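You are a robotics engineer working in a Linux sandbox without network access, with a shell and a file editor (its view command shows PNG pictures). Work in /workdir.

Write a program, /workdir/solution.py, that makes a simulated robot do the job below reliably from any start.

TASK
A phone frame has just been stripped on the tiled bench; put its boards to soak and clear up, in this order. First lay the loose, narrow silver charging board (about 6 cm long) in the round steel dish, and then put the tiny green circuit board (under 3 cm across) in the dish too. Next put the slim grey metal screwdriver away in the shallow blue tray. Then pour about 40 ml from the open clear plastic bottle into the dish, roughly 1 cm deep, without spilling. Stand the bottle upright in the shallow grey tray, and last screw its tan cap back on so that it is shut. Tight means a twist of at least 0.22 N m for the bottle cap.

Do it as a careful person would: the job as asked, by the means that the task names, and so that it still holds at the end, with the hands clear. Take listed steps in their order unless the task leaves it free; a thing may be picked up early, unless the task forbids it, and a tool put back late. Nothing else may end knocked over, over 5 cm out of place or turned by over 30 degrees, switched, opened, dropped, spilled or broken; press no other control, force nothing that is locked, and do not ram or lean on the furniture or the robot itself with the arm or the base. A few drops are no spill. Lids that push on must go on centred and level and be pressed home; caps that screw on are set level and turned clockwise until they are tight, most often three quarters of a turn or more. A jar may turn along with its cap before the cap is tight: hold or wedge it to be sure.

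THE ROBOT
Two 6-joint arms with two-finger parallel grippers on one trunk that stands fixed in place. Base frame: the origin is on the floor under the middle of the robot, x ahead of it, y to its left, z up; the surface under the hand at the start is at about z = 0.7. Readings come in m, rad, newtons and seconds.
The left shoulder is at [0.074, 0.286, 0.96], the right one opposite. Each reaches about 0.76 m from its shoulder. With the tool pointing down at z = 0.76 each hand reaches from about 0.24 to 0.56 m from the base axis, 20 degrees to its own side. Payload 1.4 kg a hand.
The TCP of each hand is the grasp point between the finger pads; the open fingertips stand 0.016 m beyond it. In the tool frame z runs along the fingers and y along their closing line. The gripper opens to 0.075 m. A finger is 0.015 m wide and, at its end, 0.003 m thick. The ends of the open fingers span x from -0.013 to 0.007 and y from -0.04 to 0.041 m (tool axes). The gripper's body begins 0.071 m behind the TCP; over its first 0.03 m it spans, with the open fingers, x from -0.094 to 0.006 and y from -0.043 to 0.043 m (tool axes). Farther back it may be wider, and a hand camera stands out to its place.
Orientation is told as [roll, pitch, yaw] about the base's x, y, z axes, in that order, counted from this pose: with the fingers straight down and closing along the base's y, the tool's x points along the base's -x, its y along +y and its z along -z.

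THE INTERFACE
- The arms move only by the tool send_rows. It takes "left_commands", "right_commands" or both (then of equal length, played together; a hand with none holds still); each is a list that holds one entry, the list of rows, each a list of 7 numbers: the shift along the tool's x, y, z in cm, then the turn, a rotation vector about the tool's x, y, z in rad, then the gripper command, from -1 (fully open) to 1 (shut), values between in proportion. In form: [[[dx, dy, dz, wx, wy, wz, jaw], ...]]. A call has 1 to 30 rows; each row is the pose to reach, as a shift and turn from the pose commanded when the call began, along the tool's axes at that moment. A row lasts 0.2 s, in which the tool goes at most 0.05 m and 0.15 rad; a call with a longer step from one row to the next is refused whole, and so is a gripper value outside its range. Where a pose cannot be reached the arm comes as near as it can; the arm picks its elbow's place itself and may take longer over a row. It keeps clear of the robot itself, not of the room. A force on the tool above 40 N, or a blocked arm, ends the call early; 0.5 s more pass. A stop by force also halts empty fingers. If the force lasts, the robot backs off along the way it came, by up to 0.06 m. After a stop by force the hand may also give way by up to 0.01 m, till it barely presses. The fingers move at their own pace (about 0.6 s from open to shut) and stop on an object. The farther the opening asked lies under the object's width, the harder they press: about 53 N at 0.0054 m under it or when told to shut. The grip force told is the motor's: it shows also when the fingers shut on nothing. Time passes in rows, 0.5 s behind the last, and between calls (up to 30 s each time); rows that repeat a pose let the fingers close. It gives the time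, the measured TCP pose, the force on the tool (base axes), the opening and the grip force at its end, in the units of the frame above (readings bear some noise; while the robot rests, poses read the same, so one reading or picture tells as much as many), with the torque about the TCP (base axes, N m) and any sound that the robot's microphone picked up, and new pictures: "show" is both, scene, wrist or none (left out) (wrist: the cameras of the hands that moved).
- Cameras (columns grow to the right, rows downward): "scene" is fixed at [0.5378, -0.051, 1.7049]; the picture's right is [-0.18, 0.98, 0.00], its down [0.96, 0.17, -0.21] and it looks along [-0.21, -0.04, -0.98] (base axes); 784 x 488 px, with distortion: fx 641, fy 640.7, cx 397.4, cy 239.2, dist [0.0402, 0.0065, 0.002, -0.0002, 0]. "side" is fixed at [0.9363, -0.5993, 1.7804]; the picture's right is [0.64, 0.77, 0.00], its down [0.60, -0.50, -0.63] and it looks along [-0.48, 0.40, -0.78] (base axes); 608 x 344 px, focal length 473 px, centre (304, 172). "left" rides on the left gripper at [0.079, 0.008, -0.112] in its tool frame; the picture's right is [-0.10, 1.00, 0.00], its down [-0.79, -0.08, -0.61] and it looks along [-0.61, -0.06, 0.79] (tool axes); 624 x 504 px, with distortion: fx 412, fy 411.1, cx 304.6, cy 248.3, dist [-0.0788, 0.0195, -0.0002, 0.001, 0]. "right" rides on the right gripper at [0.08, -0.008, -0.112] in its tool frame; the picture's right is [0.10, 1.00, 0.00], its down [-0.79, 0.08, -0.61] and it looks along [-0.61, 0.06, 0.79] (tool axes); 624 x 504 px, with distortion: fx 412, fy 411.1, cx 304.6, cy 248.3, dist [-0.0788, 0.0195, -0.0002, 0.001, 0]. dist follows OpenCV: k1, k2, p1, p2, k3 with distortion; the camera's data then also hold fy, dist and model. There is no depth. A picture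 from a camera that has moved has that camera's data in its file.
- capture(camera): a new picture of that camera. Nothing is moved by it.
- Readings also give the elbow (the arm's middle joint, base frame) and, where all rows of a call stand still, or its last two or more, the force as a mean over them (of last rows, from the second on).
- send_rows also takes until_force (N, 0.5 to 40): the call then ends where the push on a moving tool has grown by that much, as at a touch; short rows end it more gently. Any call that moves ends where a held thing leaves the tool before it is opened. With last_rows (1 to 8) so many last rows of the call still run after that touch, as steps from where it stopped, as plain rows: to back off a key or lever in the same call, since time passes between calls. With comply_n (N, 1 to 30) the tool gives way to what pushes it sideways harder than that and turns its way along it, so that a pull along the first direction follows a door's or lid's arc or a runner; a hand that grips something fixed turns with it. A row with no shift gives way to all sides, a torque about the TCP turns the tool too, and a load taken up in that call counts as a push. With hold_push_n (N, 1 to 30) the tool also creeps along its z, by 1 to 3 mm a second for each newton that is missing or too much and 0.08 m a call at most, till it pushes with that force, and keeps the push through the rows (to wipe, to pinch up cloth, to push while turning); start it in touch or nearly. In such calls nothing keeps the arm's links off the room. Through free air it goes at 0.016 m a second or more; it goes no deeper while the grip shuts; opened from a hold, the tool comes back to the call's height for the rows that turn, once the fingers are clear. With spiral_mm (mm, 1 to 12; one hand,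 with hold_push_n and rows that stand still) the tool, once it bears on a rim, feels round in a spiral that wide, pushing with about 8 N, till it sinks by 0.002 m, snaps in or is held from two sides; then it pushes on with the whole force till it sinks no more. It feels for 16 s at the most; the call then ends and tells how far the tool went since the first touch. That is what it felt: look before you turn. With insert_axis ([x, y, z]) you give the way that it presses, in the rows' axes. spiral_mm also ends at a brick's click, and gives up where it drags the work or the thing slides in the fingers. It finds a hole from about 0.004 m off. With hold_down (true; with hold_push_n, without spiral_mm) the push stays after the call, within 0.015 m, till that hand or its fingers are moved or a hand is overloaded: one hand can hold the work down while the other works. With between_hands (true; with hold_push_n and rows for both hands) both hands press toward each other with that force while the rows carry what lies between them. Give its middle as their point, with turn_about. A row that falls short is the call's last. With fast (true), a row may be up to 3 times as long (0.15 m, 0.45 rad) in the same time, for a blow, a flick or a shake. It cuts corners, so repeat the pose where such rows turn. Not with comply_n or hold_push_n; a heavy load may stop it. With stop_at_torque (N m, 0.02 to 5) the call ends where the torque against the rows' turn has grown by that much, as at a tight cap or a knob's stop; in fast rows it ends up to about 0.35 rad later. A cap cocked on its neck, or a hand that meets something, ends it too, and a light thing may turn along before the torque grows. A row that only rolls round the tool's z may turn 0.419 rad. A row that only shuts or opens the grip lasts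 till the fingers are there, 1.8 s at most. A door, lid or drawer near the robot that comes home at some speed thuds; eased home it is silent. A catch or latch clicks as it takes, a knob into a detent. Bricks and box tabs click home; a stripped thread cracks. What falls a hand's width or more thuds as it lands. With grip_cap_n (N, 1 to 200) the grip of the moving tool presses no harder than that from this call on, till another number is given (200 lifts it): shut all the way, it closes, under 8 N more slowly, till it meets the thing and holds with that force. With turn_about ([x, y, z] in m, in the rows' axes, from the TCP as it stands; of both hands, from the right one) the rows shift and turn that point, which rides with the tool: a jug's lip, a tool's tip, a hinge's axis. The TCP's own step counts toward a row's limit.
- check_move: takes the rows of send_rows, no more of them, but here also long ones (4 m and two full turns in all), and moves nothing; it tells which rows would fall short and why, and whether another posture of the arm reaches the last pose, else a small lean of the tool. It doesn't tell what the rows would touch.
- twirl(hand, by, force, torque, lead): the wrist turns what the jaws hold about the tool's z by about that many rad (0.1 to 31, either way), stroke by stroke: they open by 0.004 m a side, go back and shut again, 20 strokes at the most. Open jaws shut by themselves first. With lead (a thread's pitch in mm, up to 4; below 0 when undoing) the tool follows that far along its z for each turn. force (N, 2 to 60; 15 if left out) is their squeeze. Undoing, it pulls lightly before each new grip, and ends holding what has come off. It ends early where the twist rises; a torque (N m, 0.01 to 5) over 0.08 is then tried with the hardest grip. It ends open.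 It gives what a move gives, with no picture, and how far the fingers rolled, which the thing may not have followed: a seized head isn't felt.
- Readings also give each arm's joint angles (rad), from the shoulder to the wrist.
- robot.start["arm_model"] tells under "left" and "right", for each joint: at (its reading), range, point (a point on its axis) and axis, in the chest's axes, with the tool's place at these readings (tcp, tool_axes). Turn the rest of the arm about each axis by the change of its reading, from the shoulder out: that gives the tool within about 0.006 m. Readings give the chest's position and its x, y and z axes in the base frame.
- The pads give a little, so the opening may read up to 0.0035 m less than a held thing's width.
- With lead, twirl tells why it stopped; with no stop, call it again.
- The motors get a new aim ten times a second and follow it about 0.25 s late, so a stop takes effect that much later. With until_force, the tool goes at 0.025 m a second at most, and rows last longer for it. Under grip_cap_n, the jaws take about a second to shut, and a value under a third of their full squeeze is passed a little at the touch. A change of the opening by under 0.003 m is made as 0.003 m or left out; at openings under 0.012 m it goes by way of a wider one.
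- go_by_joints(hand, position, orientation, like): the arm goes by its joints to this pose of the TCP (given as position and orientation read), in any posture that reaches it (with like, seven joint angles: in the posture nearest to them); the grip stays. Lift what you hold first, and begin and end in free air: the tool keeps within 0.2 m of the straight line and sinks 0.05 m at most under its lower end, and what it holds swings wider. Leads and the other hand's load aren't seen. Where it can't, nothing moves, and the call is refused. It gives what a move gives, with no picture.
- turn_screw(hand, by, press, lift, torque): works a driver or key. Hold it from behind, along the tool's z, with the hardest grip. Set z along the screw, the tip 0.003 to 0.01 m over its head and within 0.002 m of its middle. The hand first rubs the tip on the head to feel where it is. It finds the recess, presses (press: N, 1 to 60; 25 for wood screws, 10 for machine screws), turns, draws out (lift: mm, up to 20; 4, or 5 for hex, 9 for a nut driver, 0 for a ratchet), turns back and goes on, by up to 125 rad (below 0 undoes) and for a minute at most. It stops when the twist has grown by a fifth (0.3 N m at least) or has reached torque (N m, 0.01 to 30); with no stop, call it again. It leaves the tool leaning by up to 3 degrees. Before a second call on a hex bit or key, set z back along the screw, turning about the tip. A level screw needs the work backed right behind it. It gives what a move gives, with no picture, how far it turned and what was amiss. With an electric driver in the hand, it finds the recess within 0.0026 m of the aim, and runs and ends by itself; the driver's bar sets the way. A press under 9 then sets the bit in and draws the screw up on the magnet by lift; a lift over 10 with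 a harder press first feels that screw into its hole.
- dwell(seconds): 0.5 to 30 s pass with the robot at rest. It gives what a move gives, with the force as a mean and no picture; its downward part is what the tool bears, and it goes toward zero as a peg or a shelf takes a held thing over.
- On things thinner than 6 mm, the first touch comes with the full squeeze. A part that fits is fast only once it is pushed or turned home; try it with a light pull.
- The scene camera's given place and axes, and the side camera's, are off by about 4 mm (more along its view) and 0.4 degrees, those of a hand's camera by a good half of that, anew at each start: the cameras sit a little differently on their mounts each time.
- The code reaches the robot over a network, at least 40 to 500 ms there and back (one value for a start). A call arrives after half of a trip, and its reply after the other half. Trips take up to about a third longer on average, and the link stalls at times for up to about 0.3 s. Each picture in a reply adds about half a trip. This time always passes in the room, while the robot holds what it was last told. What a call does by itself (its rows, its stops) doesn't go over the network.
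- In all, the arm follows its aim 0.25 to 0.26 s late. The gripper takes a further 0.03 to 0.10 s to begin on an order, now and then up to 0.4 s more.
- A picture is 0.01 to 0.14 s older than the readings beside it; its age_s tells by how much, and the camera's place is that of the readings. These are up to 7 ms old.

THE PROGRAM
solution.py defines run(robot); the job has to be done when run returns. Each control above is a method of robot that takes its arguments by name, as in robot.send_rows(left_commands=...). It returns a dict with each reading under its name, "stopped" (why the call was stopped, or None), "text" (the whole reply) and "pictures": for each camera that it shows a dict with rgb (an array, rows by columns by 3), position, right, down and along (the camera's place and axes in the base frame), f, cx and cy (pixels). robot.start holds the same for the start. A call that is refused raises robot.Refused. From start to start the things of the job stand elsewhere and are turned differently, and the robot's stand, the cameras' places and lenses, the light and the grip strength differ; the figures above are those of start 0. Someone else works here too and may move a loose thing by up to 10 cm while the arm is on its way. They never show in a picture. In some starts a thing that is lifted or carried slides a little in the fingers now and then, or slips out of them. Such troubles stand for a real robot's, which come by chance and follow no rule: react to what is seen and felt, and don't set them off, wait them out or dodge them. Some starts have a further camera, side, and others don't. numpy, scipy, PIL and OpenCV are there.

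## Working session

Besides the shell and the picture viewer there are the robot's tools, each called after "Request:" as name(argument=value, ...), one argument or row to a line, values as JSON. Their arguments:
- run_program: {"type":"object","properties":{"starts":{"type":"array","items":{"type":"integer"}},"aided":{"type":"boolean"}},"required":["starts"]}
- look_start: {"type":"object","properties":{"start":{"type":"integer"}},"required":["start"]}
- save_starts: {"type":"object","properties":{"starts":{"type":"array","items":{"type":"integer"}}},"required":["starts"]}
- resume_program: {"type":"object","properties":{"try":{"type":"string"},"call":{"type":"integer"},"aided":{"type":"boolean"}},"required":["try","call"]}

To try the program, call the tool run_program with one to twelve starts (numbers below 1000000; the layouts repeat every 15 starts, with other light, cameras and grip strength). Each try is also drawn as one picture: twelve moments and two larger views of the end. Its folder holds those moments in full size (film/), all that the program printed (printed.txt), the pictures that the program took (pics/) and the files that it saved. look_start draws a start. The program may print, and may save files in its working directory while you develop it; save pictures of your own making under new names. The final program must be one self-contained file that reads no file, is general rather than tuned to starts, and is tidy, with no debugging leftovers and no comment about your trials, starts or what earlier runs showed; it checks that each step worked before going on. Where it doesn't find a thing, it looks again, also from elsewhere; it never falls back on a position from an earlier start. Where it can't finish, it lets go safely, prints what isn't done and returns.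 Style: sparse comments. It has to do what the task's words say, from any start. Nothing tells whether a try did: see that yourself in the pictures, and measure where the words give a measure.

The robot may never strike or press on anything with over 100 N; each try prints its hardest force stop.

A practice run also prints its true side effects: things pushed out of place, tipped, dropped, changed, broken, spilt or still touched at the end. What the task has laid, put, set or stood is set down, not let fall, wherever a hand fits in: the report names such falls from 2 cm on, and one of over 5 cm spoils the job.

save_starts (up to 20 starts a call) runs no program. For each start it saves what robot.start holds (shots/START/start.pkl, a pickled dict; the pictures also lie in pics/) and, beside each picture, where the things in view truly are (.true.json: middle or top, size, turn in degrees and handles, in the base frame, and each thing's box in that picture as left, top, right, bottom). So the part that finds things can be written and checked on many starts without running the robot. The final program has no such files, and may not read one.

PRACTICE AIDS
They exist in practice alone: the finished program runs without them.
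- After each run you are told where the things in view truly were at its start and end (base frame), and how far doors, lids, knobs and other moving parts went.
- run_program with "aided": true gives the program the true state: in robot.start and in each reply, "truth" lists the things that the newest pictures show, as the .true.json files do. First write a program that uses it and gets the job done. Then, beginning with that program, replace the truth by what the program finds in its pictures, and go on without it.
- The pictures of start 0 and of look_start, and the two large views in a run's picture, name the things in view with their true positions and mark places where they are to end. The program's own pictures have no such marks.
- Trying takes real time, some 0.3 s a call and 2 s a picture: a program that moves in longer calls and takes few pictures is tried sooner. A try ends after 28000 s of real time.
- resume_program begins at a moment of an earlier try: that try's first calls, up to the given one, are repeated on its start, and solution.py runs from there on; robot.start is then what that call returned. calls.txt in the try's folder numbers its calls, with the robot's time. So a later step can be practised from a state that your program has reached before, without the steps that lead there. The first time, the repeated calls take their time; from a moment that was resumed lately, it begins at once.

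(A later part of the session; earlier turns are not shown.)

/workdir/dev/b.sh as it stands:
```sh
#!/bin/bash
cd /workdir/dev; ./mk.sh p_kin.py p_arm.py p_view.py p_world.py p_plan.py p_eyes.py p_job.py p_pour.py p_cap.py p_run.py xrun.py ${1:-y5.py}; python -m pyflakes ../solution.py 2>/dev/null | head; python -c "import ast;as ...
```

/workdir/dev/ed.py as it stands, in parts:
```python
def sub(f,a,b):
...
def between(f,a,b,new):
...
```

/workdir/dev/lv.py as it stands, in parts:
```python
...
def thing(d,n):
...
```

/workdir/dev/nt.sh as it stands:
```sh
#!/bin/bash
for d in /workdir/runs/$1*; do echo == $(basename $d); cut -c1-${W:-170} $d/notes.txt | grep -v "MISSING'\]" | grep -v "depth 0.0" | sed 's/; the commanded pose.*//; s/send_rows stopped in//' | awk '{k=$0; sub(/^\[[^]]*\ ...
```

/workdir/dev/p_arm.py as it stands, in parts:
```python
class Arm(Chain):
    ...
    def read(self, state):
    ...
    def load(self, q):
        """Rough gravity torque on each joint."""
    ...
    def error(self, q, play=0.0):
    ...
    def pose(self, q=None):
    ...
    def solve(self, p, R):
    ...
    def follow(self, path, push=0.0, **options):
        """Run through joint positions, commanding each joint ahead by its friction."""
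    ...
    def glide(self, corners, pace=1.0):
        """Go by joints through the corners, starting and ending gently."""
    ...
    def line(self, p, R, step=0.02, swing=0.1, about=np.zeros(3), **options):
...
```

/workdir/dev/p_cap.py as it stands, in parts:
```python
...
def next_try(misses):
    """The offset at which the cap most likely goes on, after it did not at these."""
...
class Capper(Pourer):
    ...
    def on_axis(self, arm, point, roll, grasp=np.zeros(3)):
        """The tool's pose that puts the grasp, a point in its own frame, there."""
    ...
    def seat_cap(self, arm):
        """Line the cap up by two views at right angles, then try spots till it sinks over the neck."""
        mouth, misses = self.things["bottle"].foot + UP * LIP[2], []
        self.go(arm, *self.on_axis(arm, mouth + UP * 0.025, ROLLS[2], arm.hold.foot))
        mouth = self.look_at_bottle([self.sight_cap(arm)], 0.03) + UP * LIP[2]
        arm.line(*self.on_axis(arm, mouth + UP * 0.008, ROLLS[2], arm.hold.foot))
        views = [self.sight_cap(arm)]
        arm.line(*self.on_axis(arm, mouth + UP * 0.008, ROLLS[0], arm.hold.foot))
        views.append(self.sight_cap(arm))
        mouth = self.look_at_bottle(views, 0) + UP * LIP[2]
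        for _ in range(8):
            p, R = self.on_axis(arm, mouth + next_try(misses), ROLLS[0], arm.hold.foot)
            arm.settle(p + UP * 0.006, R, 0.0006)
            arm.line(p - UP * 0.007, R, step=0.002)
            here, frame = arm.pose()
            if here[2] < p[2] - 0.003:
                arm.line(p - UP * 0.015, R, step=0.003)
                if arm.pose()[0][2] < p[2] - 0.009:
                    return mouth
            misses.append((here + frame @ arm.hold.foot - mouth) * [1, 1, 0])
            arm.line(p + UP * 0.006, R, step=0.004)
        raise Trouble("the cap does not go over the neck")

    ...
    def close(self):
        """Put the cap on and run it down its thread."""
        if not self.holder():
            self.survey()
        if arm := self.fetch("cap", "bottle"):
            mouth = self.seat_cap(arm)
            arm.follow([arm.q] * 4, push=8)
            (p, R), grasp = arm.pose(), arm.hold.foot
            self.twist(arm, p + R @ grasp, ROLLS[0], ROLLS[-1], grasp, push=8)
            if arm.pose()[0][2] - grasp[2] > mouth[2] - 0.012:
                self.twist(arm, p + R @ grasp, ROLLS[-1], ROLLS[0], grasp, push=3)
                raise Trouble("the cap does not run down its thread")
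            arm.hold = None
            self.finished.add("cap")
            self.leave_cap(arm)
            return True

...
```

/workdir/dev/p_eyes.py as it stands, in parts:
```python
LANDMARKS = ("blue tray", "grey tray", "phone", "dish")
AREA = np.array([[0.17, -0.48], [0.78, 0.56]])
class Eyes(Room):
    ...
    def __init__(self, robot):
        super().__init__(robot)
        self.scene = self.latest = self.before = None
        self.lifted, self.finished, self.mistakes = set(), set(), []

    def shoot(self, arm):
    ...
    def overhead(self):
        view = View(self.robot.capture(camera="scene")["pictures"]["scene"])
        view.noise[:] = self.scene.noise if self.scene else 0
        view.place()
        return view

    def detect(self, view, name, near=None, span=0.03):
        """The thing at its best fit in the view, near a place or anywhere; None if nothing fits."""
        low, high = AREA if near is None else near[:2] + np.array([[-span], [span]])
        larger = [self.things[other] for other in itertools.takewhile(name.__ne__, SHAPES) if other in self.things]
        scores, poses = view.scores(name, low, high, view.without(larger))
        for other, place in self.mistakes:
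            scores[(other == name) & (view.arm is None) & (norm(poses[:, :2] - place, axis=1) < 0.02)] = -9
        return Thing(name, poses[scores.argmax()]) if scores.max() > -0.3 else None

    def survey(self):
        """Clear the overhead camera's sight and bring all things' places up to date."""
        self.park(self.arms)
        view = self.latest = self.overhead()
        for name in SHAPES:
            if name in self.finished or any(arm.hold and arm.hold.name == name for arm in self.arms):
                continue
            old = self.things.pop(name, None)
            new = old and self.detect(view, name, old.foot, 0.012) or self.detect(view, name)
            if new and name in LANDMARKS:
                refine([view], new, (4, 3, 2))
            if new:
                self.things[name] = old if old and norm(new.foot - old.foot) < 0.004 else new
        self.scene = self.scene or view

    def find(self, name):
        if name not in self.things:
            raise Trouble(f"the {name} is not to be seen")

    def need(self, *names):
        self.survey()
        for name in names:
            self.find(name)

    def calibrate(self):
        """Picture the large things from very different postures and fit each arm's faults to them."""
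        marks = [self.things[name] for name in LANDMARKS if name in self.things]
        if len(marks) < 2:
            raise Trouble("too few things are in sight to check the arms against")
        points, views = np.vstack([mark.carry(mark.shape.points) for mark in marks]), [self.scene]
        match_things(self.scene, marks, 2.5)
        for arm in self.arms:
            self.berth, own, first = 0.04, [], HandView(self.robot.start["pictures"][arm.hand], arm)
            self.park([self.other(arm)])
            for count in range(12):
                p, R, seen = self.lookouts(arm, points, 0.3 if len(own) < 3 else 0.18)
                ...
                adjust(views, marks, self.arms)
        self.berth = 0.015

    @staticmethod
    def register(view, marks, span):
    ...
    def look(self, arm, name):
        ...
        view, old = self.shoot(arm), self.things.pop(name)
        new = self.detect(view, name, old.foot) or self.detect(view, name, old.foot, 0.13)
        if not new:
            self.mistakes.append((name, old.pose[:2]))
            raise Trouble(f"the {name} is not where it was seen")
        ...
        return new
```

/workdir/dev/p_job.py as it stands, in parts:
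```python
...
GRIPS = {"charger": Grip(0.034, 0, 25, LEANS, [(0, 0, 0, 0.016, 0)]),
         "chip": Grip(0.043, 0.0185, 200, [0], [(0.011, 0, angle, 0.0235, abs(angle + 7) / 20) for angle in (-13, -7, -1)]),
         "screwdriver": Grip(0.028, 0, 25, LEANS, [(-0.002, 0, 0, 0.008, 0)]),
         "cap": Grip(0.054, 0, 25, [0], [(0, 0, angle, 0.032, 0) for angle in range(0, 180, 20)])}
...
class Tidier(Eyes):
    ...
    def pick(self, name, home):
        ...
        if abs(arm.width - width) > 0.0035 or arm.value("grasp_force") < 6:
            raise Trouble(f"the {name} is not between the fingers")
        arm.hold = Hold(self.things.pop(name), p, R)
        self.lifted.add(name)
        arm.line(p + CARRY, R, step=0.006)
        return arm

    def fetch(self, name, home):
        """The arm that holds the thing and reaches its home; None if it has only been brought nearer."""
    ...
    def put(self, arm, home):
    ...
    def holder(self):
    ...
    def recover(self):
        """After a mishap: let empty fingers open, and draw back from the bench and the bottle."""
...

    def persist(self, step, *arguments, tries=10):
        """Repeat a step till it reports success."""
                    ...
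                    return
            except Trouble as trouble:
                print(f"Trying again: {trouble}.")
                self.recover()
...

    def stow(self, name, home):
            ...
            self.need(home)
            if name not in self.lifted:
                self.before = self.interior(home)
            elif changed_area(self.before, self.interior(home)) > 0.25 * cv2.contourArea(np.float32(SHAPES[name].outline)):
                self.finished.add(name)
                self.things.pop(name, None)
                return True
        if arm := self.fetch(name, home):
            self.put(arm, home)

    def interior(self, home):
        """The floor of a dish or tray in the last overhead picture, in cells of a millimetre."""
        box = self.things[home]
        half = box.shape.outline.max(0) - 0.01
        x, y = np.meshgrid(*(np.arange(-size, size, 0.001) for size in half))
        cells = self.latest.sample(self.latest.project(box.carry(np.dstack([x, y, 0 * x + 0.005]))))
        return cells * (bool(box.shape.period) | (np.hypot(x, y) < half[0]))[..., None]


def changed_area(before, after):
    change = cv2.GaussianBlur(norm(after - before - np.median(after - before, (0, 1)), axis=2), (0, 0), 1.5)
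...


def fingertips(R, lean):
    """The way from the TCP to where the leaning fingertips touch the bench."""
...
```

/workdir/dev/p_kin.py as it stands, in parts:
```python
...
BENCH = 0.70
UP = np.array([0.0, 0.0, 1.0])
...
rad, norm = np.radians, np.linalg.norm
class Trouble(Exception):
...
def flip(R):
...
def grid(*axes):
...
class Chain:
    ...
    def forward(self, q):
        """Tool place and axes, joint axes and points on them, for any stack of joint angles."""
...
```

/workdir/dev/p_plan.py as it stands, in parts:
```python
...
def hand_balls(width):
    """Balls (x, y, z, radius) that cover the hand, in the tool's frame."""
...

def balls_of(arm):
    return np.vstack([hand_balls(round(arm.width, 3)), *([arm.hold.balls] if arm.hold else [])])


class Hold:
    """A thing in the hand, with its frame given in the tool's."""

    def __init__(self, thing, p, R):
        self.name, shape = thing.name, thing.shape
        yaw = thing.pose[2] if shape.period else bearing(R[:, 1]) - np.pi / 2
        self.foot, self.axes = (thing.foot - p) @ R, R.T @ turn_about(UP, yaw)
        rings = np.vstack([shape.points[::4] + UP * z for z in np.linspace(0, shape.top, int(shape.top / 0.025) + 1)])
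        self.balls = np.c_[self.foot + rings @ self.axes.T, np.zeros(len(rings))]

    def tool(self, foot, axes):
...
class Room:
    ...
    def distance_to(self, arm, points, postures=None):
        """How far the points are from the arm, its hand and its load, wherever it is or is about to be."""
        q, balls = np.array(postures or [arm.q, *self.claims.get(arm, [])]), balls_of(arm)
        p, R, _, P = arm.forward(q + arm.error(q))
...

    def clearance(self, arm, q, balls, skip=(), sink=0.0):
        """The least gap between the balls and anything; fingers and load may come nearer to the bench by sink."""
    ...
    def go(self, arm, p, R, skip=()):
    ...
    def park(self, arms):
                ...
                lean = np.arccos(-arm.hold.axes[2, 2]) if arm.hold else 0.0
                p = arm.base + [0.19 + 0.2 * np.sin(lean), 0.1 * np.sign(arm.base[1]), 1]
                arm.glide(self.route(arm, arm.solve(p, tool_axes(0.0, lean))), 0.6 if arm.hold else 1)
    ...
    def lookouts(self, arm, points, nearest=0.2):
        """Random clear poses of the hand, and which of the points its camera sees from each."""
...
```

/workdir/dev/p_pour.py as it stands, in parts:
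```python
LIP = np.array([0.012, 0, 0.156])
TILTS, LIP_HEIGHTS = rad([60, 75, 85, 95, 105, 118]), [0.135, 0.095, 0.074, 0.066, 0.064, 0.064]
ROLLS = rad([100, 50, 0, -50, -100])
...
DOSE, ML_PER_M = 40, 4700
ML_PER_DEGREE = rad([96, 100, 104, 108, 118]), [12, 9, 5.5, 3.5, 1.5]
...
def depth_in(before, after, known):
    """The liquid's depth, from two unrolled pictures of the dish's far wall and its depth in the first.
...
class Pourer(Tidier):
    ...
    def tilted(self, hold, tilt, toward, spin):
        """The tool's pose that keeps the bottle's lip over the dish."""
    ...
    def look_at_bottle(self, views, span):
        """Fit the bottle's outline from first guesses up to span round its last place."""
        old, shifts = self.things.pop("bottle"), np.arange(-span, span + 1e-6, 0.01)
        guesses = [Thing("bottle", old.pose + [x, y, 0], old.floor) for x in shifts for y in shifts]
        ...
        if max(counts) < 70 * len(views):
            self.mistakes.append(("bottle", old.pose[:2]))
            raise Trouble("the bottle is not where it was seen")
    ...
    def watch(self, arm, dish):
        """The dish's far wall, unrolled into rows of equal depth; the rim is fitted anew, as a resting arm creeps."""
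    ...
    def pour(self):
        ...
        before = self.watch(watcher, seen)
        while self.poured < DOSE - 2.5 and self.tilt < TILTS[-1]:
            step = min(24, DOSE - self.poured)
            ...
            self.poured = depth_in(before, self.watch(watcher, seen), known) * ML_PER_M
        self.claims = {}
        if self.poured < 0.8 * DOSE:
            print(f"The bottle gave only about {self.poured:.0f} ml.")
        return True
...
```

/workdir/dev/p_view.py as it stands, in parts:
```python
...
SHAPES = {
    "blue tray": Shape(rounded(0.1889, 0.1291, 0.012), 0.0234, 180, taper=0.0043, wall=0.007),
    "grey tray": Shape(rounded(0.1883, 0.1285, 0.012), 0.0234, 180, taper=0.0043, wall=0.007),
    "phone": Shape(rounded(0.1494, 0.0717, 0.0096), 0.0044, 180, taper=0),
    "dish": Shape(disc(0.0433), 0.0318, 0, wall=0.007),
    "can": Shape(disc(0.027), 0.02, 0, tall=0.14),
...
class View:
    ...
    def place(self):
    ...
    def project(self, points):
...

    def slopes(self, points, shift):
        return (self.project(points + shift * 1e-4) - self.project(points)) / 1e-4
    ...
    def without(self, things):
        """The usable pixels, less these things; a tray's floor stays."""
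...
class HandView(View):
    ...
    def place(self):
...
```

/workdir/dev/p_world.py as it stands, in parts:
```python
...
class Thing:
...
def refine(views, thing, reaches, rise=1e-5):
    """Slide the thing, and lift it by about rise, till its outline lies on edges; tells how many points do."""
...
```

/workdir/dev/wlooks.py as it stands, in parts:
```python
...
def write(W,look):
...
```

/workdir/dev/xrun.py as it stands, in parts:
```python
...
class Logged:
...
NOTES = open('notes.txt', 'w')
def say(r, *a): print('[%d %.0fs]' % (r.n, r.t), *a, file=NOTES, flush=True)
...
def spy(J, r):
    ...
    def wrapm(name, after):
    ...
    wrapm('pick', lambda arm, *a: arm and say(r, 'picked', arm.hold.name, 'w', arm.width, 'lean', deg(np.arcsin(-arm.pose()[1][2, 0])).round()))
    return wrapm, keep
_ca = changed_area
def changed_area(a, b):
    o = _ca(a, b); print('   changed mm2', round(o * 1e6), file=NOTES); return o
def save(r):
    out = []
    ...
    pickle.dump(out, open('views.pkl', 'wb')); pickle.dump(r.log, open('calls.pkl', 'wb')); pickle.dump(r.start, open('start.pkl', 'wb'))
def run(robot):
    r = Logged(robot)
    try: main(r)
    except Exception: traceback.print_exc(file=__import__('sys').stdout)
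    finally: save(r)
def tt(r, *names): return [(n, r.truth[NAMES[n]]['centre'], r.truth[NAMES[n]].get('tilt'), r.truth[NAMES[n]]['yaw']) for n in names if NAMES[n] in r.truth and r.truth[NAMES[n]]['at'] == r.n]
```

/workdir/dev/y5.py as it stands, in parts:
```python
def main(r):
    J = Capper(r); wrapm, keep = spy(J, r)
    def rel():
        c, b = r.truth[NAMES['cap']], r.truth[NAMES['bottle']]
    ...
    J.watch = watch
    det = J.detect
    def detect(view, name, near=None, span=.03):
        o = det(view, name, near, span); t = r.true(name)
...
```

```bash
cd /workdir/runs; for d in 037_start212 037_start217 038_start211 038_start217 039_start217 039_start218 040_start217 040_start219 041_start217 041_start219 042_start217 042_start219 044_start212; do echo == $d; grep -B1 "left the tool" $d/notes.txt | grep -v '^--' | sed 's/; the commanded.*//; s/send_rows stopped in//; s/the held thing left the tool/LEFT/' | cut -c1-70 | paste - - | head -4; done
```

```text
== 037_start212
[44 123s] look right charger err [-1.5 -0.4] 0.0	[49 132s]  row 5 (right hand): LEFT
== 037_start217
[48 137s] picked charger w 0.0151 lean -0.0	[49 140s]  row 5 (left hand): LEFT
== 038_start211
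TRIAL 18 V4 ok h1 tilt [0.1 0. ] f 11.6 rel [ 0.   2.9 -0.6] 40.3/5 27	[341 648s]  row 8 (left hand): LEFT
== 038_start217
TRIAL 12 V1 FAIL h1 tilt [0.1 0.3] f 12.9 rel [12.8  1.8 -0.7] STOP dz	[256 572s]  row 5 (left hand): LEFT
TRIAL 15 V2 FAIL h1 tilt [0.1 0. ] f 10.8 rel [11.3  1.9 -0.8] 37.8/3 	[295 645s]  row 4 (left hand): LEFT
TRIAL 24 V1 ok h1 tilt [-0.2  0.1] f 11.4 rel [11.1 -0.5 -0.8] 22.0/12	[407 845s]  row 4 (left hand): LEFT
== 039_start217
TRIAL 11 V0 FAIL h1 tilt [ 0.1 -0. ] f 11.7 rel [10.9 -0.1 -0.7] 0.0/3	[246 456s]  row 4 (left hand): LEFT
TRIAL 26 V0 ok h1 tilt [-0.2  0. ] f 12.5 rel [10.9 -1.4 -0.5] 21.6/50	[430 735s]  row 13 (left hand): LEFT
== 039_start218
TRIAL 12 V5 ok h1 tilt [-0.1  0.5] f 18.1 rel [14.1  0.1 -1.4] 21.8/36	[292 520s]  row 4 (left hand): LEFT
== 040_start217
TRIAL 22 V0 ok h1 tilt [0.3 0.5] f 5.9 rel [13.7  1.4 -0.4] 22.0/15  d	[413 713s]  row 3 (left hand): LEFT
== 040_start219
TRIAL 4 V2 ok h0 tilt [0.2 0.1] f 5.4 rel [12.4 -1.  -0.8] 22.1/17  dz	[149 272s]  row 7 (left hand): LEFT
== 041_start217
   AIR 0 V0 [-2.  5.]	[101 254s]  row 7 (left hand): LEFT
   AIR 33 V1 [-6. -1.]	[521 902s]  row 5 (left hand): LEFT
== 041_start219
[42 110s] look left charger err [-1.  -2.4] -0.0	[47 119s]  row 4 (left hand): LEFT
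[61 146s] picked charger w 0.015 lean -0.0	[62 148s]  row 7 (left hand): LEFT
   AIR 5 V0 [1. 1.]	[197 352s]  row 5 (left hand): LEFT
TRIAL 24 V1 FAIL h1 tilt [-0.1  0.6] f 7.8 rel [14.2 -0.2 -0.9] 18.7/0	[443 681s]  row 4 (left hand): LEFT
== 042_start217
   AIR 4 V2 1/8/5>5	[171 377s]  row 4 (left hand): LEFT
   AIR 20 V2 1/9/5>5	[392 797s]  row 4 (left hand): LEFT
== 042_start219
TRIAL 4 V3 FAIL h0 tilt [-0.1  0. ] f 6.3 rel [13.4 -0.1 -1.3] 18.1/0 	[161 315s]  row 2 (left hand): LEFT
[187 367s] survey ['can err [ 0. 18.] ']	[196 384s]  row 4 (left hand): LEFT
   AIR 18 V4 1/7/3>3	[371 653s]  row 3 (left hand): LEFT
TRIAL 19 V0 FAIL h0 tilt [-0.1  0.3] f 3.1 rel [13.2  0.3 -0.9] STOP d	[382 669s]  row 4 (left hand): LEFT
== 044_start212
[43 115s] look right charger err [-2.3 -0.1] 0.0	[48 125s]  row 5 (right hand): LEFT
[54 140s] look right charger err [-2.   0.3] 1.0	[60 151s]  row 5 (right hand): LEFT
[292 656s] bottle err [-4.7  1.6]  dz 1.7	[303 675s]  row 25 (right hand): LEFT
```

```bash
cd /workdir/dev; cat > t55.py <<'E'
import pickle,glob,sys,numpy as np
for f in sorted(glob.glob('/workdir/runs/%s*/calls.pkl'%(sys.argv[1] if len(sys.argv)>1 else ''))):
    try: L=pickle.load(open(f,'rb'))
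    except Exception: continue
    last={}; touched=set(); out=[]
    for i,(name,k,o) in enumerate(L):
        if not isinstance(o,dict): continue
        for h in('left','right'):
            p=o.get(h+'_position')
            if p is not None and p[2]<.87:
                for n,(c,_) in last.items():
                    if np.linalg.norm(np.subtract(p,c))<.035: touched.add(n)
        for t in o.get('truth') or []:
            n=t['name']; c=np.array(t['centre'])
            if n in last and n not in touched and np.linalg.norm(c-last[n][0])>.015: out.append((n,last[n][1],i,(c-last[n][0]).round(3).tolist()))
            last[n]=(c,i)
    if out: print(f.split('/')[-2],out[:4])
E
python t55.py
```

```text
Traceback (most recent call last):
  File "/workdir/dev/t55.py", line 14, in <module>
    n=t['name']; c=np.array(t['centre'])
                            ~^^^^^^^^^^
KeyError: 'centre'
```

```bash
cd /workdir/dev; sed -i "s/n=t\['name'\]; c=np.array(t\['centre'\])/n=t['name']; c=np.array(t.get('centre',[9,9,9]))/" t55.py; python t55.py | cut -c1-330
```

```text
019_start0 [('foil tape tail', 3, 3, [0.016, 0.0, 0.0]), ('foil tape tail', 3, 4, [-0.016, 0.0, 0.0]), ('foil tape tail', 4, 4, [0.016, 0.0, 0.0]), ('foil tape tail', 4, 5, [-0.016, 0.0, 0.0])]
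020_start2 [('foil tape tail', 0, 0, [0.016, 0.0, 0.0]), ('foil tape tail', 0, 3, [-0.016, 0.0, 0.0]), ('foil tape tail', 3, 3, [0.016, 0.0, 0.0]), ('foil tape tail', 3, 4, [-0.016, 0.0, 0.0])]
022_start2 [('foil tape tail', 0, 0, [0.016, 0.0, 0.0]), ('foil tape tail', 0, 3, [-0.016, 0.0, 0.0]), ('foil tape tail', 3, 3, [0.016, 0.0, 0.0]), ('foil tape tail', 3, 4, [-0.016, 0.0, 0.0])]
023_start2 [('foil tape tail', 0, 0, [0.016, 0.0, 0.0]), ('foil tape tail', 0, 3, [-0.016, 0.0, 0.0]), ('foil tape tail', 3, 3, [0.016, 0.0, 0.0]), ('foil tape tail', 3, 4, [-0.016, 0.0, 0.0])]
024_start1 [('foil tape tail', 0, 0, [0.016, 0.0, 0.0]), ('foil tape tail', 0, 3, [-0.016, 0.0, 0.0]), ('foil tape tail', 3, 3, [0.016, 0.0, 0.0]), ('foil tape tail', 3, 4, [-0.016, 0.0, 0.0])]
025_start2 [('foil tape tail', 0, 0, [0.016, 0.0, 0.0]), ('foil tape tail', 0, 3, [-0.016, 0.0, 0.0]), ('foil tape tail', 3, 3, [0.016, 0.0, 0.0]), ('foil tape tail', 3, 4, [-0.016, 0.0, 0.0])]
026_start2 [('foil tape tail', 0, 0, [0.016, 0.0, 0.0]), ('foil tape tail', 0, 3, [-0.016, 0.0, 0.0]), ('foil tape tail', 3, 3, [0.016, 0.0, 0.0]), ('foil tape tail', 3, 4, [-0.016, 0.0, 0.0])]
027_start2 [('foil tape tail', 0, 0, [0.016, 0.0, 0.0]), ('foil tape tail', 0, 3, [-0.016, 0.0, 0.0]), ('foil tape tail', 3, 3, [0.016, 0.0, 0.0]), ('foil tape tail', 3, 4, [-0.016, 0.0, 0.0])]
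028_start2 [('foil tape tail', 0, 0, [0.016, 0.0, 0.0]), ('foil tape tail', 0, 2, [-0.016, 0.0, 0.0])]
029_start2 [('foil tape tail', 0, 0, [0.016, 0.0, 0.0]), ('foil tape tail', 0, 3, [-0.016, 0.0, 0.0]), ('foil tape tail', 3, 3, [0.016, 0.0, 0.0]), ('foil tape tail', 3, 4, [-0.016, 0.0, 0.0])]
030_start2 [('foil tape tail', 0, 0, [0.016, 0.0, 0.0]), ('foil tape tail', 0, 3, [-0.016, 0.0, 0.0]), ('foil tape tail', 3, 3, [0.016, 0.0, 0.0]), ('foil tape tail', 3, 4, [-0.016, 0.0, 0.0])]
031_start2 [('foil tape tail', 0, 0, [0.016, 0.0, 0.0]), ('foil tape tail', 0, 3, [-0.016, 0.0, 0.0]), ('foil tape tail', 3, 3, [0.016, 0.0, 0.0]), ('foil tape tail', 3, 4, [-0.016, 0.0, 0.0])]
032_start1 [('foil tape tail', 0, 0, [0.016, 0.0, 0.0]), ('foil tape tail', 0, 3, [-0.016, 0.0, 0.0]), ('foil tape tail', 3, 3, [0.016, 0.0, 0.0]), ('foil tape tail', 3, 4, [-0.016, 0.0, 0.0])]
033_start1 [('foil tape tail', 0, 0, [0.016, 0.0, 0.0]), ('foil tape tail', 0, 3, [-0.016, 0.0, 0.0]), ('foil tape tail', 3, 3, [0.016, 0.0, 0.0]), ('foil tape tail', 3, 4, [-0.016, 0.0, 0.0])]
036_start211 [('foil tape tail', 3, 3, [0.016, 0.0, 0.0]), ('foil tape tail', 3, 4, [-0.016, 0.0, 0.0]), ('foil tape tail', 4, 4, [0.016, 0.0, 0.0]), ('foil tape tail', 4, 7, [-0.016, 0.0, 0.0])]
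037_start212 [('foil tape tail', 3, 3, [0.016, 0.0, 0.0]), ('foil tape tail', 3, 4, [-0.016, 0.0, 0.0]), ('foil tape tail', 4, 4, [0.016, 0.0, 0.0]), ('foil tape tail', 4, 7, [-0.016, 0.0, 0.0])]
037_start217 [('foil tape tail', 0, 0, [0.016, 0.0, 0.0]), ('foil tape tail', 0, 3, [-0.016, 0.0, 0.0]), ('foil tape tail', 3, 3, [0.016, 0.0, 0.0]), ('foil tape tail', 3, 4, [-0.016, 0.0, 0.0])]
038_start211 [('foil tape tail', 3, 3, [0.016, 0.0, 0.0]), ('foil tape tail', 3, 4, [-0.016, 0.0, 0.0]), ('foil tape tail', 4, 4, [0.016, 0.0, 0.0]), ('foil tape tail', 4, 7, [-0.016, 0.0, 0.0])]
038_start217 [('foil tape tail', 0, 0, [0.016, 0.0, 0.0]), ('foil tape tail', 0, 3, [-0.016, 0.0, 0.0]), ('foil tape tail', 3, 3, [0.016, 0.0, 0.0]), ('foil tape tail', 3, 4, [-0.016, 0.0, 0.0])]
039_start217 [('foil tape tail', 0, 0, [0.016, 0.0, 0.0]), ('foil tape tail', 0, 3, [-0.016, 0.0, 0.0]), ('foil tape tail', 3, 3, [0.016, 0.0, 0.0]), ('foil tape tail', 3, 4, [-0.016, 0.0, 0.0])]
039_start218 [('foil tape tail', 0, 0, [0.016, 0.0, 0.0]), ('foil tape tail', 0, 3, [-0.016, 0.0, 0.0]), ('foil tape tail', 3, 3, [0.016, 0.0, 0.0]), ('foil tape tail', 3, 4, [-0.016, 0.0, 0.0])]
040_start217 [('foil tape tail', 0, 0, [0.016, 0.0, 0.0]), ('foil tape tail', 0, 3, [-0.016, 0.0, 0.0]), ('foil tape tail', 3, 3, [0.016, 0.0, 0.0]), ('foil tape tail', 3, 4, [-0.016, 0.0, 0.0])]
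040_start219 [('foil tape tail', 0, 0, [0.016, 0.0, 0.0]), ('foil tape tail', 0, 3, [-0.016, 0.0, 0.0]), ('foil tape tail', 3, 3, [0.016, 0.0, 0.0]), ('foil tape tail', 3, 4, [-0.016, 0.0, 0.0])]
041_start217 [('foil tape tail', 0, 0, [0.016, 0.0, 0.0]), ('foil tape tail', 0, 3, [-0.016, 0.0, 0.0]), ('foil tape tail', 3, 3, [0.016, 0.0, 0.0]), ('foil tape tail', 3, 4, [-0.016, 0.0, 0.0])]
041_start219 [('foil tape tail', 0, 0, [0.016, 0.0, 0.0]), ('foil tape tail', 0, 3, [-0.016, 0.0, 0.0]), ('foil tape tail', 3, 3, [0.016, 0.0, 0.0]), ('foil tape tail', 3, 4, [-0.016, 0.0, 0.0])]
042_start217 [('foil tape tail', 0, 0, [0.016, 0.0, 0.0]), ('foil tape tail', 0, 3, [-0.016, 0.0, 0.0]), ('foil tape tail', 3, 3, [0.016, 0.0, 0.0]), ('foil tape tail', 3, 4, [-0.016, 0.0, 0.0])]
042_start219 [('foil tape tail', 0, 0, [0.016, 0.0, 0.0]), ('foil tape tail', 0, 3, [-0.016, 0.0, 0.0]), ('foil tape tail', 3, 3, [0.016, 0.0, 0.0]), ('foil tape tail', 3, 4, [-0.016, 0.0, 0.0])]
043_start211 [('foil tape tail', 2, 2, [0.016, 0.0, 0.0]), ('foil tape tail', 2, 4, [-0.016, 0.0, 0.0]), ('foil tape tail', 4, 4, [0.016, 0.0, 0.0]), ('foil tape tail', 4, 6, [-0.016, 0.0, 0.0])]
044_start210 [('foil tape tail', 3, 3, [0.016, 0.0, 0.0]), ('foil tape tail', 3, 4, [-0.016, 0.0, 0.0]), ('foil tape tail', 4, 4, [0.016, 0.0, 0.0]), ('foil tape tail', 4, 5, [-0.016, 0.0, 0.0])]
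044_start212 [('foil tape tail', 3, 3, [0.016, 0.0, 0.0]), ('foil tape tail', 3, 4, [-0.016, 0.0, 0.0]), ('foil tape tail', 4, 4, [0.016, 0.0, 0.0]), ('foil tape tail', 4, 7, [-0.016, 0.0, 0.0])]
044_start217 [('foil tape tail', 0, 0, [0.016, 0.0, 0.0]), ('foil tape tail', 0, 3, [-0.016, 0.0, 0.0]), ('foil tape tail', 3, 3, [0.016, 0.0, 0.0]), ('foil tape tail', 3, 4, [-0.016, 0.0, 0.0])]
047_start228 [('foil tape tail', 3, 3, [0.016, 0.0, 0.0]), ('foil tape tail', 3, 4, [-0.016, 0.0, 0.0]), ('foil tape tail', 4, 4, [0.016, 0.0, 0.0]), ('foil tape tail', 4, 7, [-0.016, 0.0, 0.0])]
047_start229 [('foil tape tail', 0, 0, [0.016, 0.0, 0.0]), ('foil tape tail', 0, 3, [-0.016, 0.0, 0.0]), ('foil tape tail', 3, 3, [0.016, 0.0, 0.0]), ('foil tape tail', 3, 4, [-0.016, 0.0, 0.0])]
047_start230 [('foil tape tail', 0, 0, [0.016, 0.0, 0.0]), ('foil tape tail', 0, 3, [-0.016, 0.0, 0.0]), ('foil tape tail', 3, 3, [0.016, 0.0, 0.0]), ('foil tape tail', 3, 4, [-0.016, 0.0, 0.0])]
047_start236 [('foil tape tail', 3, 3, [0.016, 0.0, 0.0]), ('foil tape tail', 3, 4, [-0.016, 0.0, 0.0]), ('foil tape tail', 4, 4, [0.016, 0.0, 0.0]), ('foil tape tail', 4, 5, [-0.016, 0.0, 0.0])]
047_start237 [('foil tape tail', 0, 0, [0.016, 0.0, 0.0]), ('foil tape tail', 0, 3, [-0.016, 0.0, 0.0]), ('foil tape tail', 3, 3, [0.016, 0.0, 0.0]), ('foil tape tail', 3, 4, [-0.016, 0.0, 0.0])]
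```

```bash
cd /workdir/dev; sed -i "s/if n in last and n not in touched and/if 'foil' not in n and n in last and n not in touched and/" t55.py; python t55.py | cut -c1-200 | head -20
```

```text
020_start2 [('glue crumb', 6, 6, [0.05, 0.166, 0.0]), ('glue crumb', 6, 7, [-0.05, -0.166, 0.0])]
022_start2 [('glue crumb', 6, 6, [0.05, 0.166, 0.0]), ('glue crumb', 6, 7, [-0.05, -0.166, 0.0])]
023_start2 [('glue crumb', 6, 6, [0.05, 0.166, 0.0]), ('glue crumb', 6, 7, [-0.05, -0.166, 0.0])]
025_start2 [('charging board', 48, 49, [0.001, 0.0, 0.049]), ('charging board', 49, 50, [0.165, -0.06, 0.01])]
026_start2 [('glue crumb', 6, 6, [0.05, 0.166, 0.0]), ('glue crumb', 6, 7, [-0.05, -0.166, 0.0]), ('charging board', 51, 52, [0.002, 0.002, 0.048]), ('charging board', 52, 53, [0.162, -0.062, 0.008])]
027_start2 [('glue crumb', 6, 6, [0.05, 0.166, 0.0]), ('glue crumb', 6, 7, [-0.05, -0.166, 0.0])]
029_start2 [('glue crumb', 6, 6, [0.05, 0.166, 0.0]), ('glue crumb', 6, 7, [-0.05, -0.166, 0.0]), ('glue crumb', 574, 575, [0.05, 0.166, 0.0])]
030_start2 [('glue crumb', 6, 6, [0.05, 0.166, 0.0]), ('glue crumb', 6, 7, [-0.05, -0.166, 0.0])]
031_start2 [('glue crumb', 6, 6, [0.05, 0.166, 0.0]), ('glue crumb', 6, 7, [-0.05, -0.166, 0.0])]
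039_start218 [('glue crumb', 136, 150, [0.05, 0.166, 0.0]), ('glue crumb', 162, 219, [-0.05, -0.166, 0.0])]
040_start219 [('small circuit board', 80, 81, [0.023, -0.056, 0.0]), ('glue crumb', 115, 116, [0.178, 0.186, 0.0]), ('glue crumb', 118, 119, [-0.178, -0.186, 0.0]), ('glue crumb', 211, 211, [0.05, 0.1
041_start217 [('charging board', 40, 41, [0.051, -0.027, 0.0]), ('charging board', 41, 42, [0.018, -0.008, 0.0])]
041_start219 [('glue crumb', 293, 294, [0.05, 0.166, 0.0]), ('glue crumb', 297, 313, [-0.05, -0.166, 0.0]), ('glue crumb', 318, 319, [0.05, 0.166, 0.0]), ('glue crumb', 321, 325, [-0.05, -0.166, 0.0])
042_start217 [('grey precision screwdriver', 61, 62, [0.093, -0.029, 0.0])]
042_start219 [('glue crumb', 127, 127, [0.05, 0.166, 0.0]), ('glue crumb', 127, 128, [-0.05, -0.166, 0.0]), ('glue crumb', 128, 128, [0.05, 0.166, 0.0]), ('glue crumb', 128, 129, [-0.05, -0.166, 0.0])
047_start230 [('glue crumb', 6, 6, [0.05, 0.166, 0.0]), ('glue crumb', 6, 7, [-0.05, -0.166, 0.0]), ('white charging lead', 98, 98, [0.031, -0.03, -0.003]), ('white charging lead', 98, 99, [-0.031, 0.
```

```bash
cd /workdir/dev; tail -22 ../runs/044_start212/notes.txt | cut -c1-190; echo; grep -A22 "picked cap" ../runs/047_start230/notes.txt | cut -c1-170; cat ed.py mk.sh
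```

```text
[218 505s] held cap [2. 3. 2.] tilt 1 vs 0
[218 505s] seated cap-bottle [-1.0, -1.0, 74.0] yaw b -153.0 c-b 58.0 tilts 1 1 [ 0.7  0.  16. ]
[223 516s] twist 100..-100 m 0.05 F [ 2.1 -0.4  8.9] z 0.0139 cap-bottle [-1.0, 0.0, 71.0] yaw b -161.0 c-b 226.0 tilts 1 1
[229 529s] bottle err [-2.  -4.3]  dz 2.3
[233 539s] bottle err [-4.8 -0.7]  dz 3.3
[236 542s] bottle err [-4.8 -0.9]  dz 1.8
[247 560s] twist 7..-105 m 1.24 F [ 2.6 -2.4  1.4] z -0.0007 cap-bottle [0.0, 1.0, 70.0] yaw b -177.0 c-b 147.0 tilts 1 1
[257 585s] bottle err [-2.5 -4.2]  dz 3.0
[261 595s] bottle err [-4.4 -0.2]  dz 3.0
[264 598s] bottle err [-4.2 -0.8]  dz 2.3
[275 619s] twist 0..-105 m 0.95 F [ 3.7 -1.6  0.9] z 0.0004 cap-bottle [-1.0, 3.0, 70.0] yaw b 174.0 c-b 147.0 tilts 2 2
[285 643s] bottle err [-3.3 -3.8]  dz 2.9
[289 653s] bottle err [-4.   1.3]  dz 0.5
[292 656s] bottle err [-4.7  1.6]  dz 1.7
[303 675s] send_rows stopped in row 25 (right hand): the held thing left the tool; the commanded pose is now the measured one ['stopped in row 25 (right hand): the held thing left the tool; 
[305 675s] twist -15..-105 m 0.00 F [-0.9 -0.5 -1. ] z 0.0022 cap-bottle [-1.0, 2.0, 70.0] yaw b 169.0 c-b 148.0 tilts 2 2
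[315 699s] bottle err [-2.7 -3.7]  dz 3.2
[319 709s] bottle err [-3.8  1.1]  dz 1.5
[322 712s] bottle err [-3.8  0.4]  dz 2.4
[335 729s] send_rows stopped in row 4 (right hand): the torque grew by the amount asked; the commanded pose is now the measured one ['stopped in row 4 (right hand): the torque grew by the am
[337 729s] twist -15..-105 m 0.05 F [-3.9  0.  -1.4] z 0.0015 cap-bottle [0.0, 1.0, 70.0] yaw b 168.0 c-b 148.0 tilts 0 0
[344 741s] tight True cap-bottle [0.0, 0.0, 70.0] yaw b 168.0 c-b 148.0 tilts 0 0

[187 531s] picked cap w 0.0323 lean -0.0
[189 536s] held cap [2. 6. 2.] tilt 0 vs 0
[189 536s] bottle err [-0.3 -6.7]  dz 0.0
[191 539s] held cap [1. 6. 2.] tilt 1 vs 1
[193 545s] held cap [1. 6. 2.] tilt 1 vs 0
[193 545s] bottle err [-1.  -5.9]  dz 1.6
[193 545s] probe [0. 0.] missed []
[200 557s] probe [0. 0.] missed [array([3.3, 0.9])]
[207 569s] probe [0. 0.] missed [array([2.5, 0.8])]
[214 581s] probe [0. 0.] missed [array([ 2.5, -0. ])]
[221 593s] probe [0. 0.] missed [array([2.8, 1.1])]
[228 603s] held cap [1. 5. 3.] tilt 1 vs 0
[228 603s] seated cap-bottle [-1.0, 1.0, 78.0] yaw b 160.0 c-b 217.0 tilts 1 0 [-0.8 -0.  16. ]
[233 617s] held cap [1. 7. 3.] tilt 0 vs 1
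[233 617s] twist 100..-100 at -100 m 0.06 z -22.3 cap-bottle [0.0, 0.0, 71.0] yaw b 156.0 c-b 22.0 tilts 0 0
[239 633s] bottle err [-1.8 -7. ]  dz 2.6
[243 645s] across err [-1.8 -7. ] 
[246 648s] across err [-2.3 -7.2] 
[259 676s] send_rows stopped in row 20 (right hand): the torque grew by the amount asked; the commanded pose is now the measured one ['stopped in row 20 (right hand): the
[261 676s] twist -15..-105 at -91 m 0.08 z -20.7 cap-bottle [0.0, 0.0, 71.0] yaw b 154.0 c-b 308.0 tilts 1 0
[262 679s] send_rows stopped in row 4 (right hand): the torque grew by the amount asked; the commanded pose is now the measured one ['stopped in row 4 (right hand): the t
[264 679s] twist -91..-105 at -92 m 0.06 z -20.8 cap-bottle [1.0, 1.0, 71.0] yaw b 153.0 c-b 308.0 tilts 1 1
[271 695s] tight True cap-bottle [0.0, 0.0, 70.0] yaw b 169.0 c-b 307.0 tilts 0 0
def sub(f,a,b):
    s=open(f).read(); assert s.count(a)==1,(f,s.count(a),a); open(f,'w').write(s.replace(a,b))
def between(f,a,b,new):
    s=open(f).read(); i=s.index(a); j=s.index(b,i) if b else len(s); open(f,'w').write(s[:i]+new+s[j:])
#!/bin/bash
cd /workdir/dev; cat "$@" > ../solution.py
```

```bash
cd /workdir/dev; cp -r . /tmp/dev_bak_$(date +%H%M) 2>/dev/null --exclude=set.pkl || (mkdir -p /workdir/dev/bak1 && cp p_*.py bak1/); cat > e1.py <<'E'
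from ed import *
# view: hide
sub('p_view.py','''    def slopes(self, points, shift):''','''    def hide(self, centres, radii):
        for pixel, radius in zip(self.project(centres), radii * self.focus[0] / ((centres - self.t) @ self.R[:, 2])):
            cv2.circle(self.free, np.int32(pixel), int(radius) + 3, 0, -1)

    def slopes(self, points, shift):''')
# plan
between('p_plan.py','def balls_of(arm):','class Hold:','''def balls_of(arm):
    return np.vstack([hand_balls(round(arm.width, 3)), *([arm.hold.balls] if arm.hold else [])])


def bulk(arm, postures):
    """Centres and radii of balls that cover the arm, its hand and its load in these postures."""
    q, balls = np.array(postures), balls_of(arm)
    p, R, _, P = arm.forward(q + arm.error(q))
    links = np.linspace(P[:, 1:4], P[:, 2:5], 8, axis=1).reshape(len(q), -1, 3)
    centres = np.hstack([p[:, None] + balls[:, :3] @ flip(R), links]).reshape(-1, 3) + arm.shift
    return centres, np.tile(np.r_[balls[:, 3], [0.04] * links.shape[1]], len(q))


''')
between('p_plan.py','        q, balls = np.array(postures or','    def clearance(','''        centres, radii = bulk(arm, postures or [arm.q, *self.claims.get(arm, [])])
        gaps, nearest = KDTree(centres).query(points)
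        return gaps - radii[nearest]

''')
sub('p_plan.py','''        self.name, shape = thing.name, thing.shape
''','''        self.thing, self.name, self.taken, shape = thing, thing.name, (p, R), thing.shape
''')
sub('p_plan.py','''        self.balls = np.c_[self.foot + rings''','''        if self.name == "screwdriver":
            # Pictures tell least about where along its length it lies.
            rings[:, 0] *= 1.4
        self.balls = np.c_[self.foot + rings''')
sub('p_plan.py','[0.19 + 0.2 * np.sin(lean), 0.1 * np.sign(arm.base[1]), 1]','[0.16 + 0.24 * np.sin(lean), 0.13 * np.sign(arm.base[1]), 0.97]')
# eyes
sub('p_eyes.py','''        self.lifted, self.finished, self.mistakes = set(), set(), []''','''        self.lifted, self.released, self.finished, self.doubts = set(), set(), set(), []''')
between('p_eyes.py','''        view.place()
        return view

    def detect''','    def need(','''        view.place()
        for arm in self.arms:
            view.hide(*bulk(arm, [arm.q]))
        return view

    def detect(self, view, name, old=None, least=-0.3):
        """The thing at its best fit in the view, favouring its old place; None if nothing fits."""
        low, high = old.pose[:2] + [[-0.13], [0.13]] if old and view.arm else AREA
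        larger = [self.things[other] for other in itertools.takewhile(name.__ne__, SHAPES) if other in self.things]
        scores, poses = view.scores(name, low, high, view.without(larger))
        if old:
            scores += 0.4 * np.exp(-(norm(poses[:, :2] - old.pose[:2], axis=1) / 0.03) ** 2)
        if name in GRIPS:
            scores[np.min([norm(poses[:, :2] - arm.base[:2], axis=1) for arm in self.arms], 0) > 0.58] = -9
        for doubted in self.doubts:
            scores -= 0.7 * (doubted.name == name and not view.arm) * (norm(poses[:, :2] - doubted.pose[:2], axis=1) < 0.025)
        return Thing(name, poses[scores.argmax()]) if scores.max() > least else None

    def survey(self):
        """Clear the overhead camera's sight and bring all things' places up to date."""
        self.park(self.arms)
        view = self.latest = self.overhead()
        for name in SHAPES:
            if name in self.finished or any(arm.hold and arm.hold.name == name for arm in self.arms):
                continue
            old = self.things.pop(name, None)
            if new := self.detect(view, name, old):
                if name in LANDMARKS:
                    refine([view], new, (4, 3, 2))
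                self.things[name] = old if old and norm(new.foot - old.foot) < 0.004 else new

    def find(self, name):
        """Search with the free hands' cameras, from high up, for what the overhead one does not show."""
        x, y = grid(*(np.arange(low, high, 0.025) for low, high in AREA.T))
        unseen = np.c_[x, y, 0 * x + BENCH]
        for arm in self.arms:
            while name not in self.things and not arm.hold:
                p, R, seen = self.lookouts(arm, unseen, 0.28)
                counts = seen.sum(1) * (p[:, 2] > BENCH + 0.18)
                if counts.max(initial=0) < 12:
                    break
                k = counts.argmax()
                self.go(arm, p[k], R[k])
                if found := self.detect(self.shoot(arm), name, least=0.1):
                    self.things[name] = found
                unseen = unseen[~seen[k]] if not seen[k].all() else unseen[:1]
        if name not in self.things:
            raise Trouble(f"the {name} is not to be seen")

''')
sub('p_eyes.py','''        marks = [self.things[name] for name in LANDMARKS if name in self.things]
''','''        self.scene = None
        self.survey()
        self.scene, marks = self.latest, [self.things[name] for name in LANDMARKS if name in self.things]
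''')
sub('p_eyes.py','''        self.berth = 0.015
''','''        self.berth = 0.015
        return True
''')
sub('p_eyes.py','''        new = self.detect(view, name, old.foot) or self.detect(view, name, old.foot, 0.13)
        if not new:
            self.mistakes.append((name, old.pose[:2]))''','''        new = self.detect(view, name, old)
        if not new:
            self.doubts.append(old)''')
# job
sub('p_job.py','''            raise Trouble(f"the {name} is not between the fingers")
''','''            self.doubts += [self.things[name]] * (name != "chip")
            raise Trouble(f"the {name} is not between the fingers")
''')
sub('p_job.py','''        self.lifted.add(name)
''','''        self.lifted.add(name)
        self.released.discard(name)
''')
sub('p_job.py','''            except Trouble as trouble:
                print(f"Trying again: {trouble}.")''','''            except (Trouble, LookupError, ValueError) as trouble:
                print(f"Trying again: {trouble}.")''')
between('p_job.py','''            if name not in self.lifted:''','''    def interior(''','''            if name not in self.lifted:
                self.before = self.interior(home)
            elif self.lies_in(name, home):
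                self.finished.add(name)
                self.things.pop(name, None)
                return True
        if arm := self.fetch(name, home):
            self.put(arm, home)
            self.released.add(name)

    def lies_in(self, name, home):
        """Two of three signs will do: it was let go there, something new shows there, it shows nowhere else."""
        change = self.interior(home) - self.before
        change = cv2.GaussianBlur(norm(change - np.median(change, (0, 1)), axis=2), (0, 0), 1.5)
        shows = (change > 0.12).sum() * 1e-6 > 0.25 * cv2.contourArea(np.float32(SHAPES[name].outline))
        return sum([name in self.released, shows, name not in self.things]) >= 2

''')
between('p_job.py','def changed_area(','def fingertips(','')
sub('p_job.py','''    def persist(self''','''    def put_back(self):
        """Set down what is held where it was taken."""
        if arm := self.holder():
            p, R = arm.hold.taken
            self.go(arm, p + UP * 0.015, R)
            arm.line(p, R, step=0.003)
            self.things[arm.hold.name], arm.hold = arm.hold.thing, None
            self.recover()

    def persist(self''')
# pour
sub('p_pour.py','''old, shifts = self.things.pop("bottle"), np''','''old, shifts = self.things["bottle"], np''')
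sub('p_pour.py','''            self.mistakes.append(("bottle", old.pose[:2]))''','''            self.doubts.append(old)''')
between('p_pour.py','''        while self.poured < DOSE''','''        self.claims = {}
        if self.poured''','''        for _ in range(16):
            if self.poured > DOSE - 2.5 or self.tilt >= TILTS[-1]:
                break
            tilt = min(self.tilt + rad(min(24, DOSE - self.poured) / np.interp(self.tilt, *ML_PER_DEGREE)), TILTS[-1])
            path = [arm.solve(*self.tilted(arm.hold, each, *way)) for each in tilt - (tilt - TILTS[0]) * np.linspace(1, 0, 26) ** 2]
            try:
                arm.follow(path)
                self.tilt = tilt
                self.robot.dwell(seconds=3)
                arm.follow(path[::-2] + path[:1])
            except Stopped:
                arm.glide(path[:1], 0.6)
                if not arm.holds:
                    raise
            self.robot.dwell(seconds=1.5)
            self.poured = depth_in(before, self.watch(watcher, seen), known) * ML_PER_M
''')
sub('p_pour.py','''            print(f"The bottle gave only about {self.poured:.0f} ml.")''','''            print(f"Not done in full: only about {self.poured:.0f} ml came out of the bottle.")''')
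# cap
sub('p_cap.py','''        mouth, misses = self.things["bottle"].foot + UP * LIP[2], []''','''        mouth, misses, drift = self.things["bottle"].foot + UP * LIP[2], [], np.zeros(3)''')
sub('p_cap.py','''            p, R = self.on_axis(arm, mouth + next_try(misses), ROLLS[0], arm.hold.foot)''','''            spot = next_try(misses)
            p, R = self.on_axis(arm, mouth + spot - drift, ROLLS[0], arm.hold.foot)''')
sub('p_cap.py','''            arm.line(p + UP * 0.006, R, step=0.004)''','''            drift += 0.7 * np.clip(misses[-1] - spot, -0.003, 0.003)
            arm.line(p + UP * 0.006, R, step=0.004)''')
sub('p_cap.py','''        if not self.holder():
            self.survey()
        if arm := self.fetch("cap", "bottle"):
            mouth = self.seat_cap(arm)
''','''        if not self.holder():
            if "cap" in self.finished:
                return True
            self.survey()
        if arm := self.fetch("cap", "bottle"):
            self.finished.discard("cap")
            mouth = self.seat_cap(arm)
            self.finished.add("cap")
''')
sub('p_cap.py','''            arm.hold = None
            self.finished.add("cap")
''','''            arm.hold = None
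''')
sub('p_cap.py','''        self.claims = {}
        return tight''','''        self.claims = {}
        self.look_at_bottle([self.shoot(arm)], 0.01)
        return tight''')
open('p_run.py','w').write('''

def run(robot):
    job = Capper(robot)
    steps = [("finding the things", job.calibrate),
             ("laying the charging board in the dish", job.stow, "charger", "dish"),
             ("putting the small board in the dish", job.stow, "chip", "dish"),
             ("putting the screwdriver in the blue tray", job.stow, "screwdriver", "blue tray"),
             ("pouring 40 ml into the dish", job.pour),
             ("standing the bottle in the grey tray", job.stand),
             ("screwing the cap on", job.close),
             ("tightening the cap", job.tighten)]
    try:
        while steps:
            job.persist(*steps[0][1:])
            steps.pop(0)
    except Trouble as trouble:
        print(f"Stopping: {trouble}. Not done: {'; '.join(step[0] for step in steps)}.")
        with contextlib.suppress(Trouble):
            job.put_back()
    with contextlib.suppress(Trouble):
        job.park(job.arms)
''')
# harness
sub('xrun.py','''_ca = changed_area
def changed_area(a, b):
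    o = _ca(a, b); print('   changed mm2', round(o * 1e6), file=NOTES); return o
''','''real_run = run
''')
sub('xrun.py','''    return wrapm, keep''','''    def lies(o, name, home):
        c = J.interior(home) - J.before; c = cv2.GaussianBlur(norm(c - np.median(c, (0, 1)), axis=2), (0, 0), 1.5)
        say(r, 'lies', name, o, 'mm2', (c > .12).sum(), 'seen', name in J.things, r.truth and tt(r, name))
    wrapm('lies_in', lies)
    _p = print
    globals()['print'] = lambda *a, **k: _p(*a, **k) if k else (_p(*a), say(r, '>>>', *a))
    return wrapm, keep''')
sub('y5.py','''    det = J.detect
''','''    global Capper
    Capper = lambda robot: J
    real_run(r)
    return
''')
s=open('y5.py').read(); s=s[:s.index('    return\n')]; s=s.replace("    global Capper\n","").replace("def main(r):\n","def main(r):\n    global Capper\n"); open('y5.py','w').write(s)
E
python e1.py && ./b.sh; grep -n "mistakes" p_*.py; tail -8 y5.py
```

```text
    _w = J.watch
    def watch(arm, d):
        v = _w(arm, d); o = J.other(arm)
        if r.truth and (J.tilt < rad(89) or J.poured > 30): held(v, o)
        return v
    J.watch = watch
    Capper = lambda robot: J
    real_run(r)
```

```bash
cd /workdir/dev; python - <<'E'
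from ed import *
sub('p_eyes.py','while name not in self.things and not arm.hold:','while name not in self.things and len(unseen) and not arm.hold:')
sub('p_eyes.py','unseen[~seen[k]] if not seen[k].all() else unseen[:1]','unseen[~seen[k]]')
E
./b.sh; ls /tmp/dev_bak* 2>/dev/null | head -2; ls bak1
```

```text
p_arm.py
p_cap.py
p_eyes.py
p_job.py
p_kin.py
p_plan.py
p_pour.py
p_run.py
p_view.py
p_world.py
```

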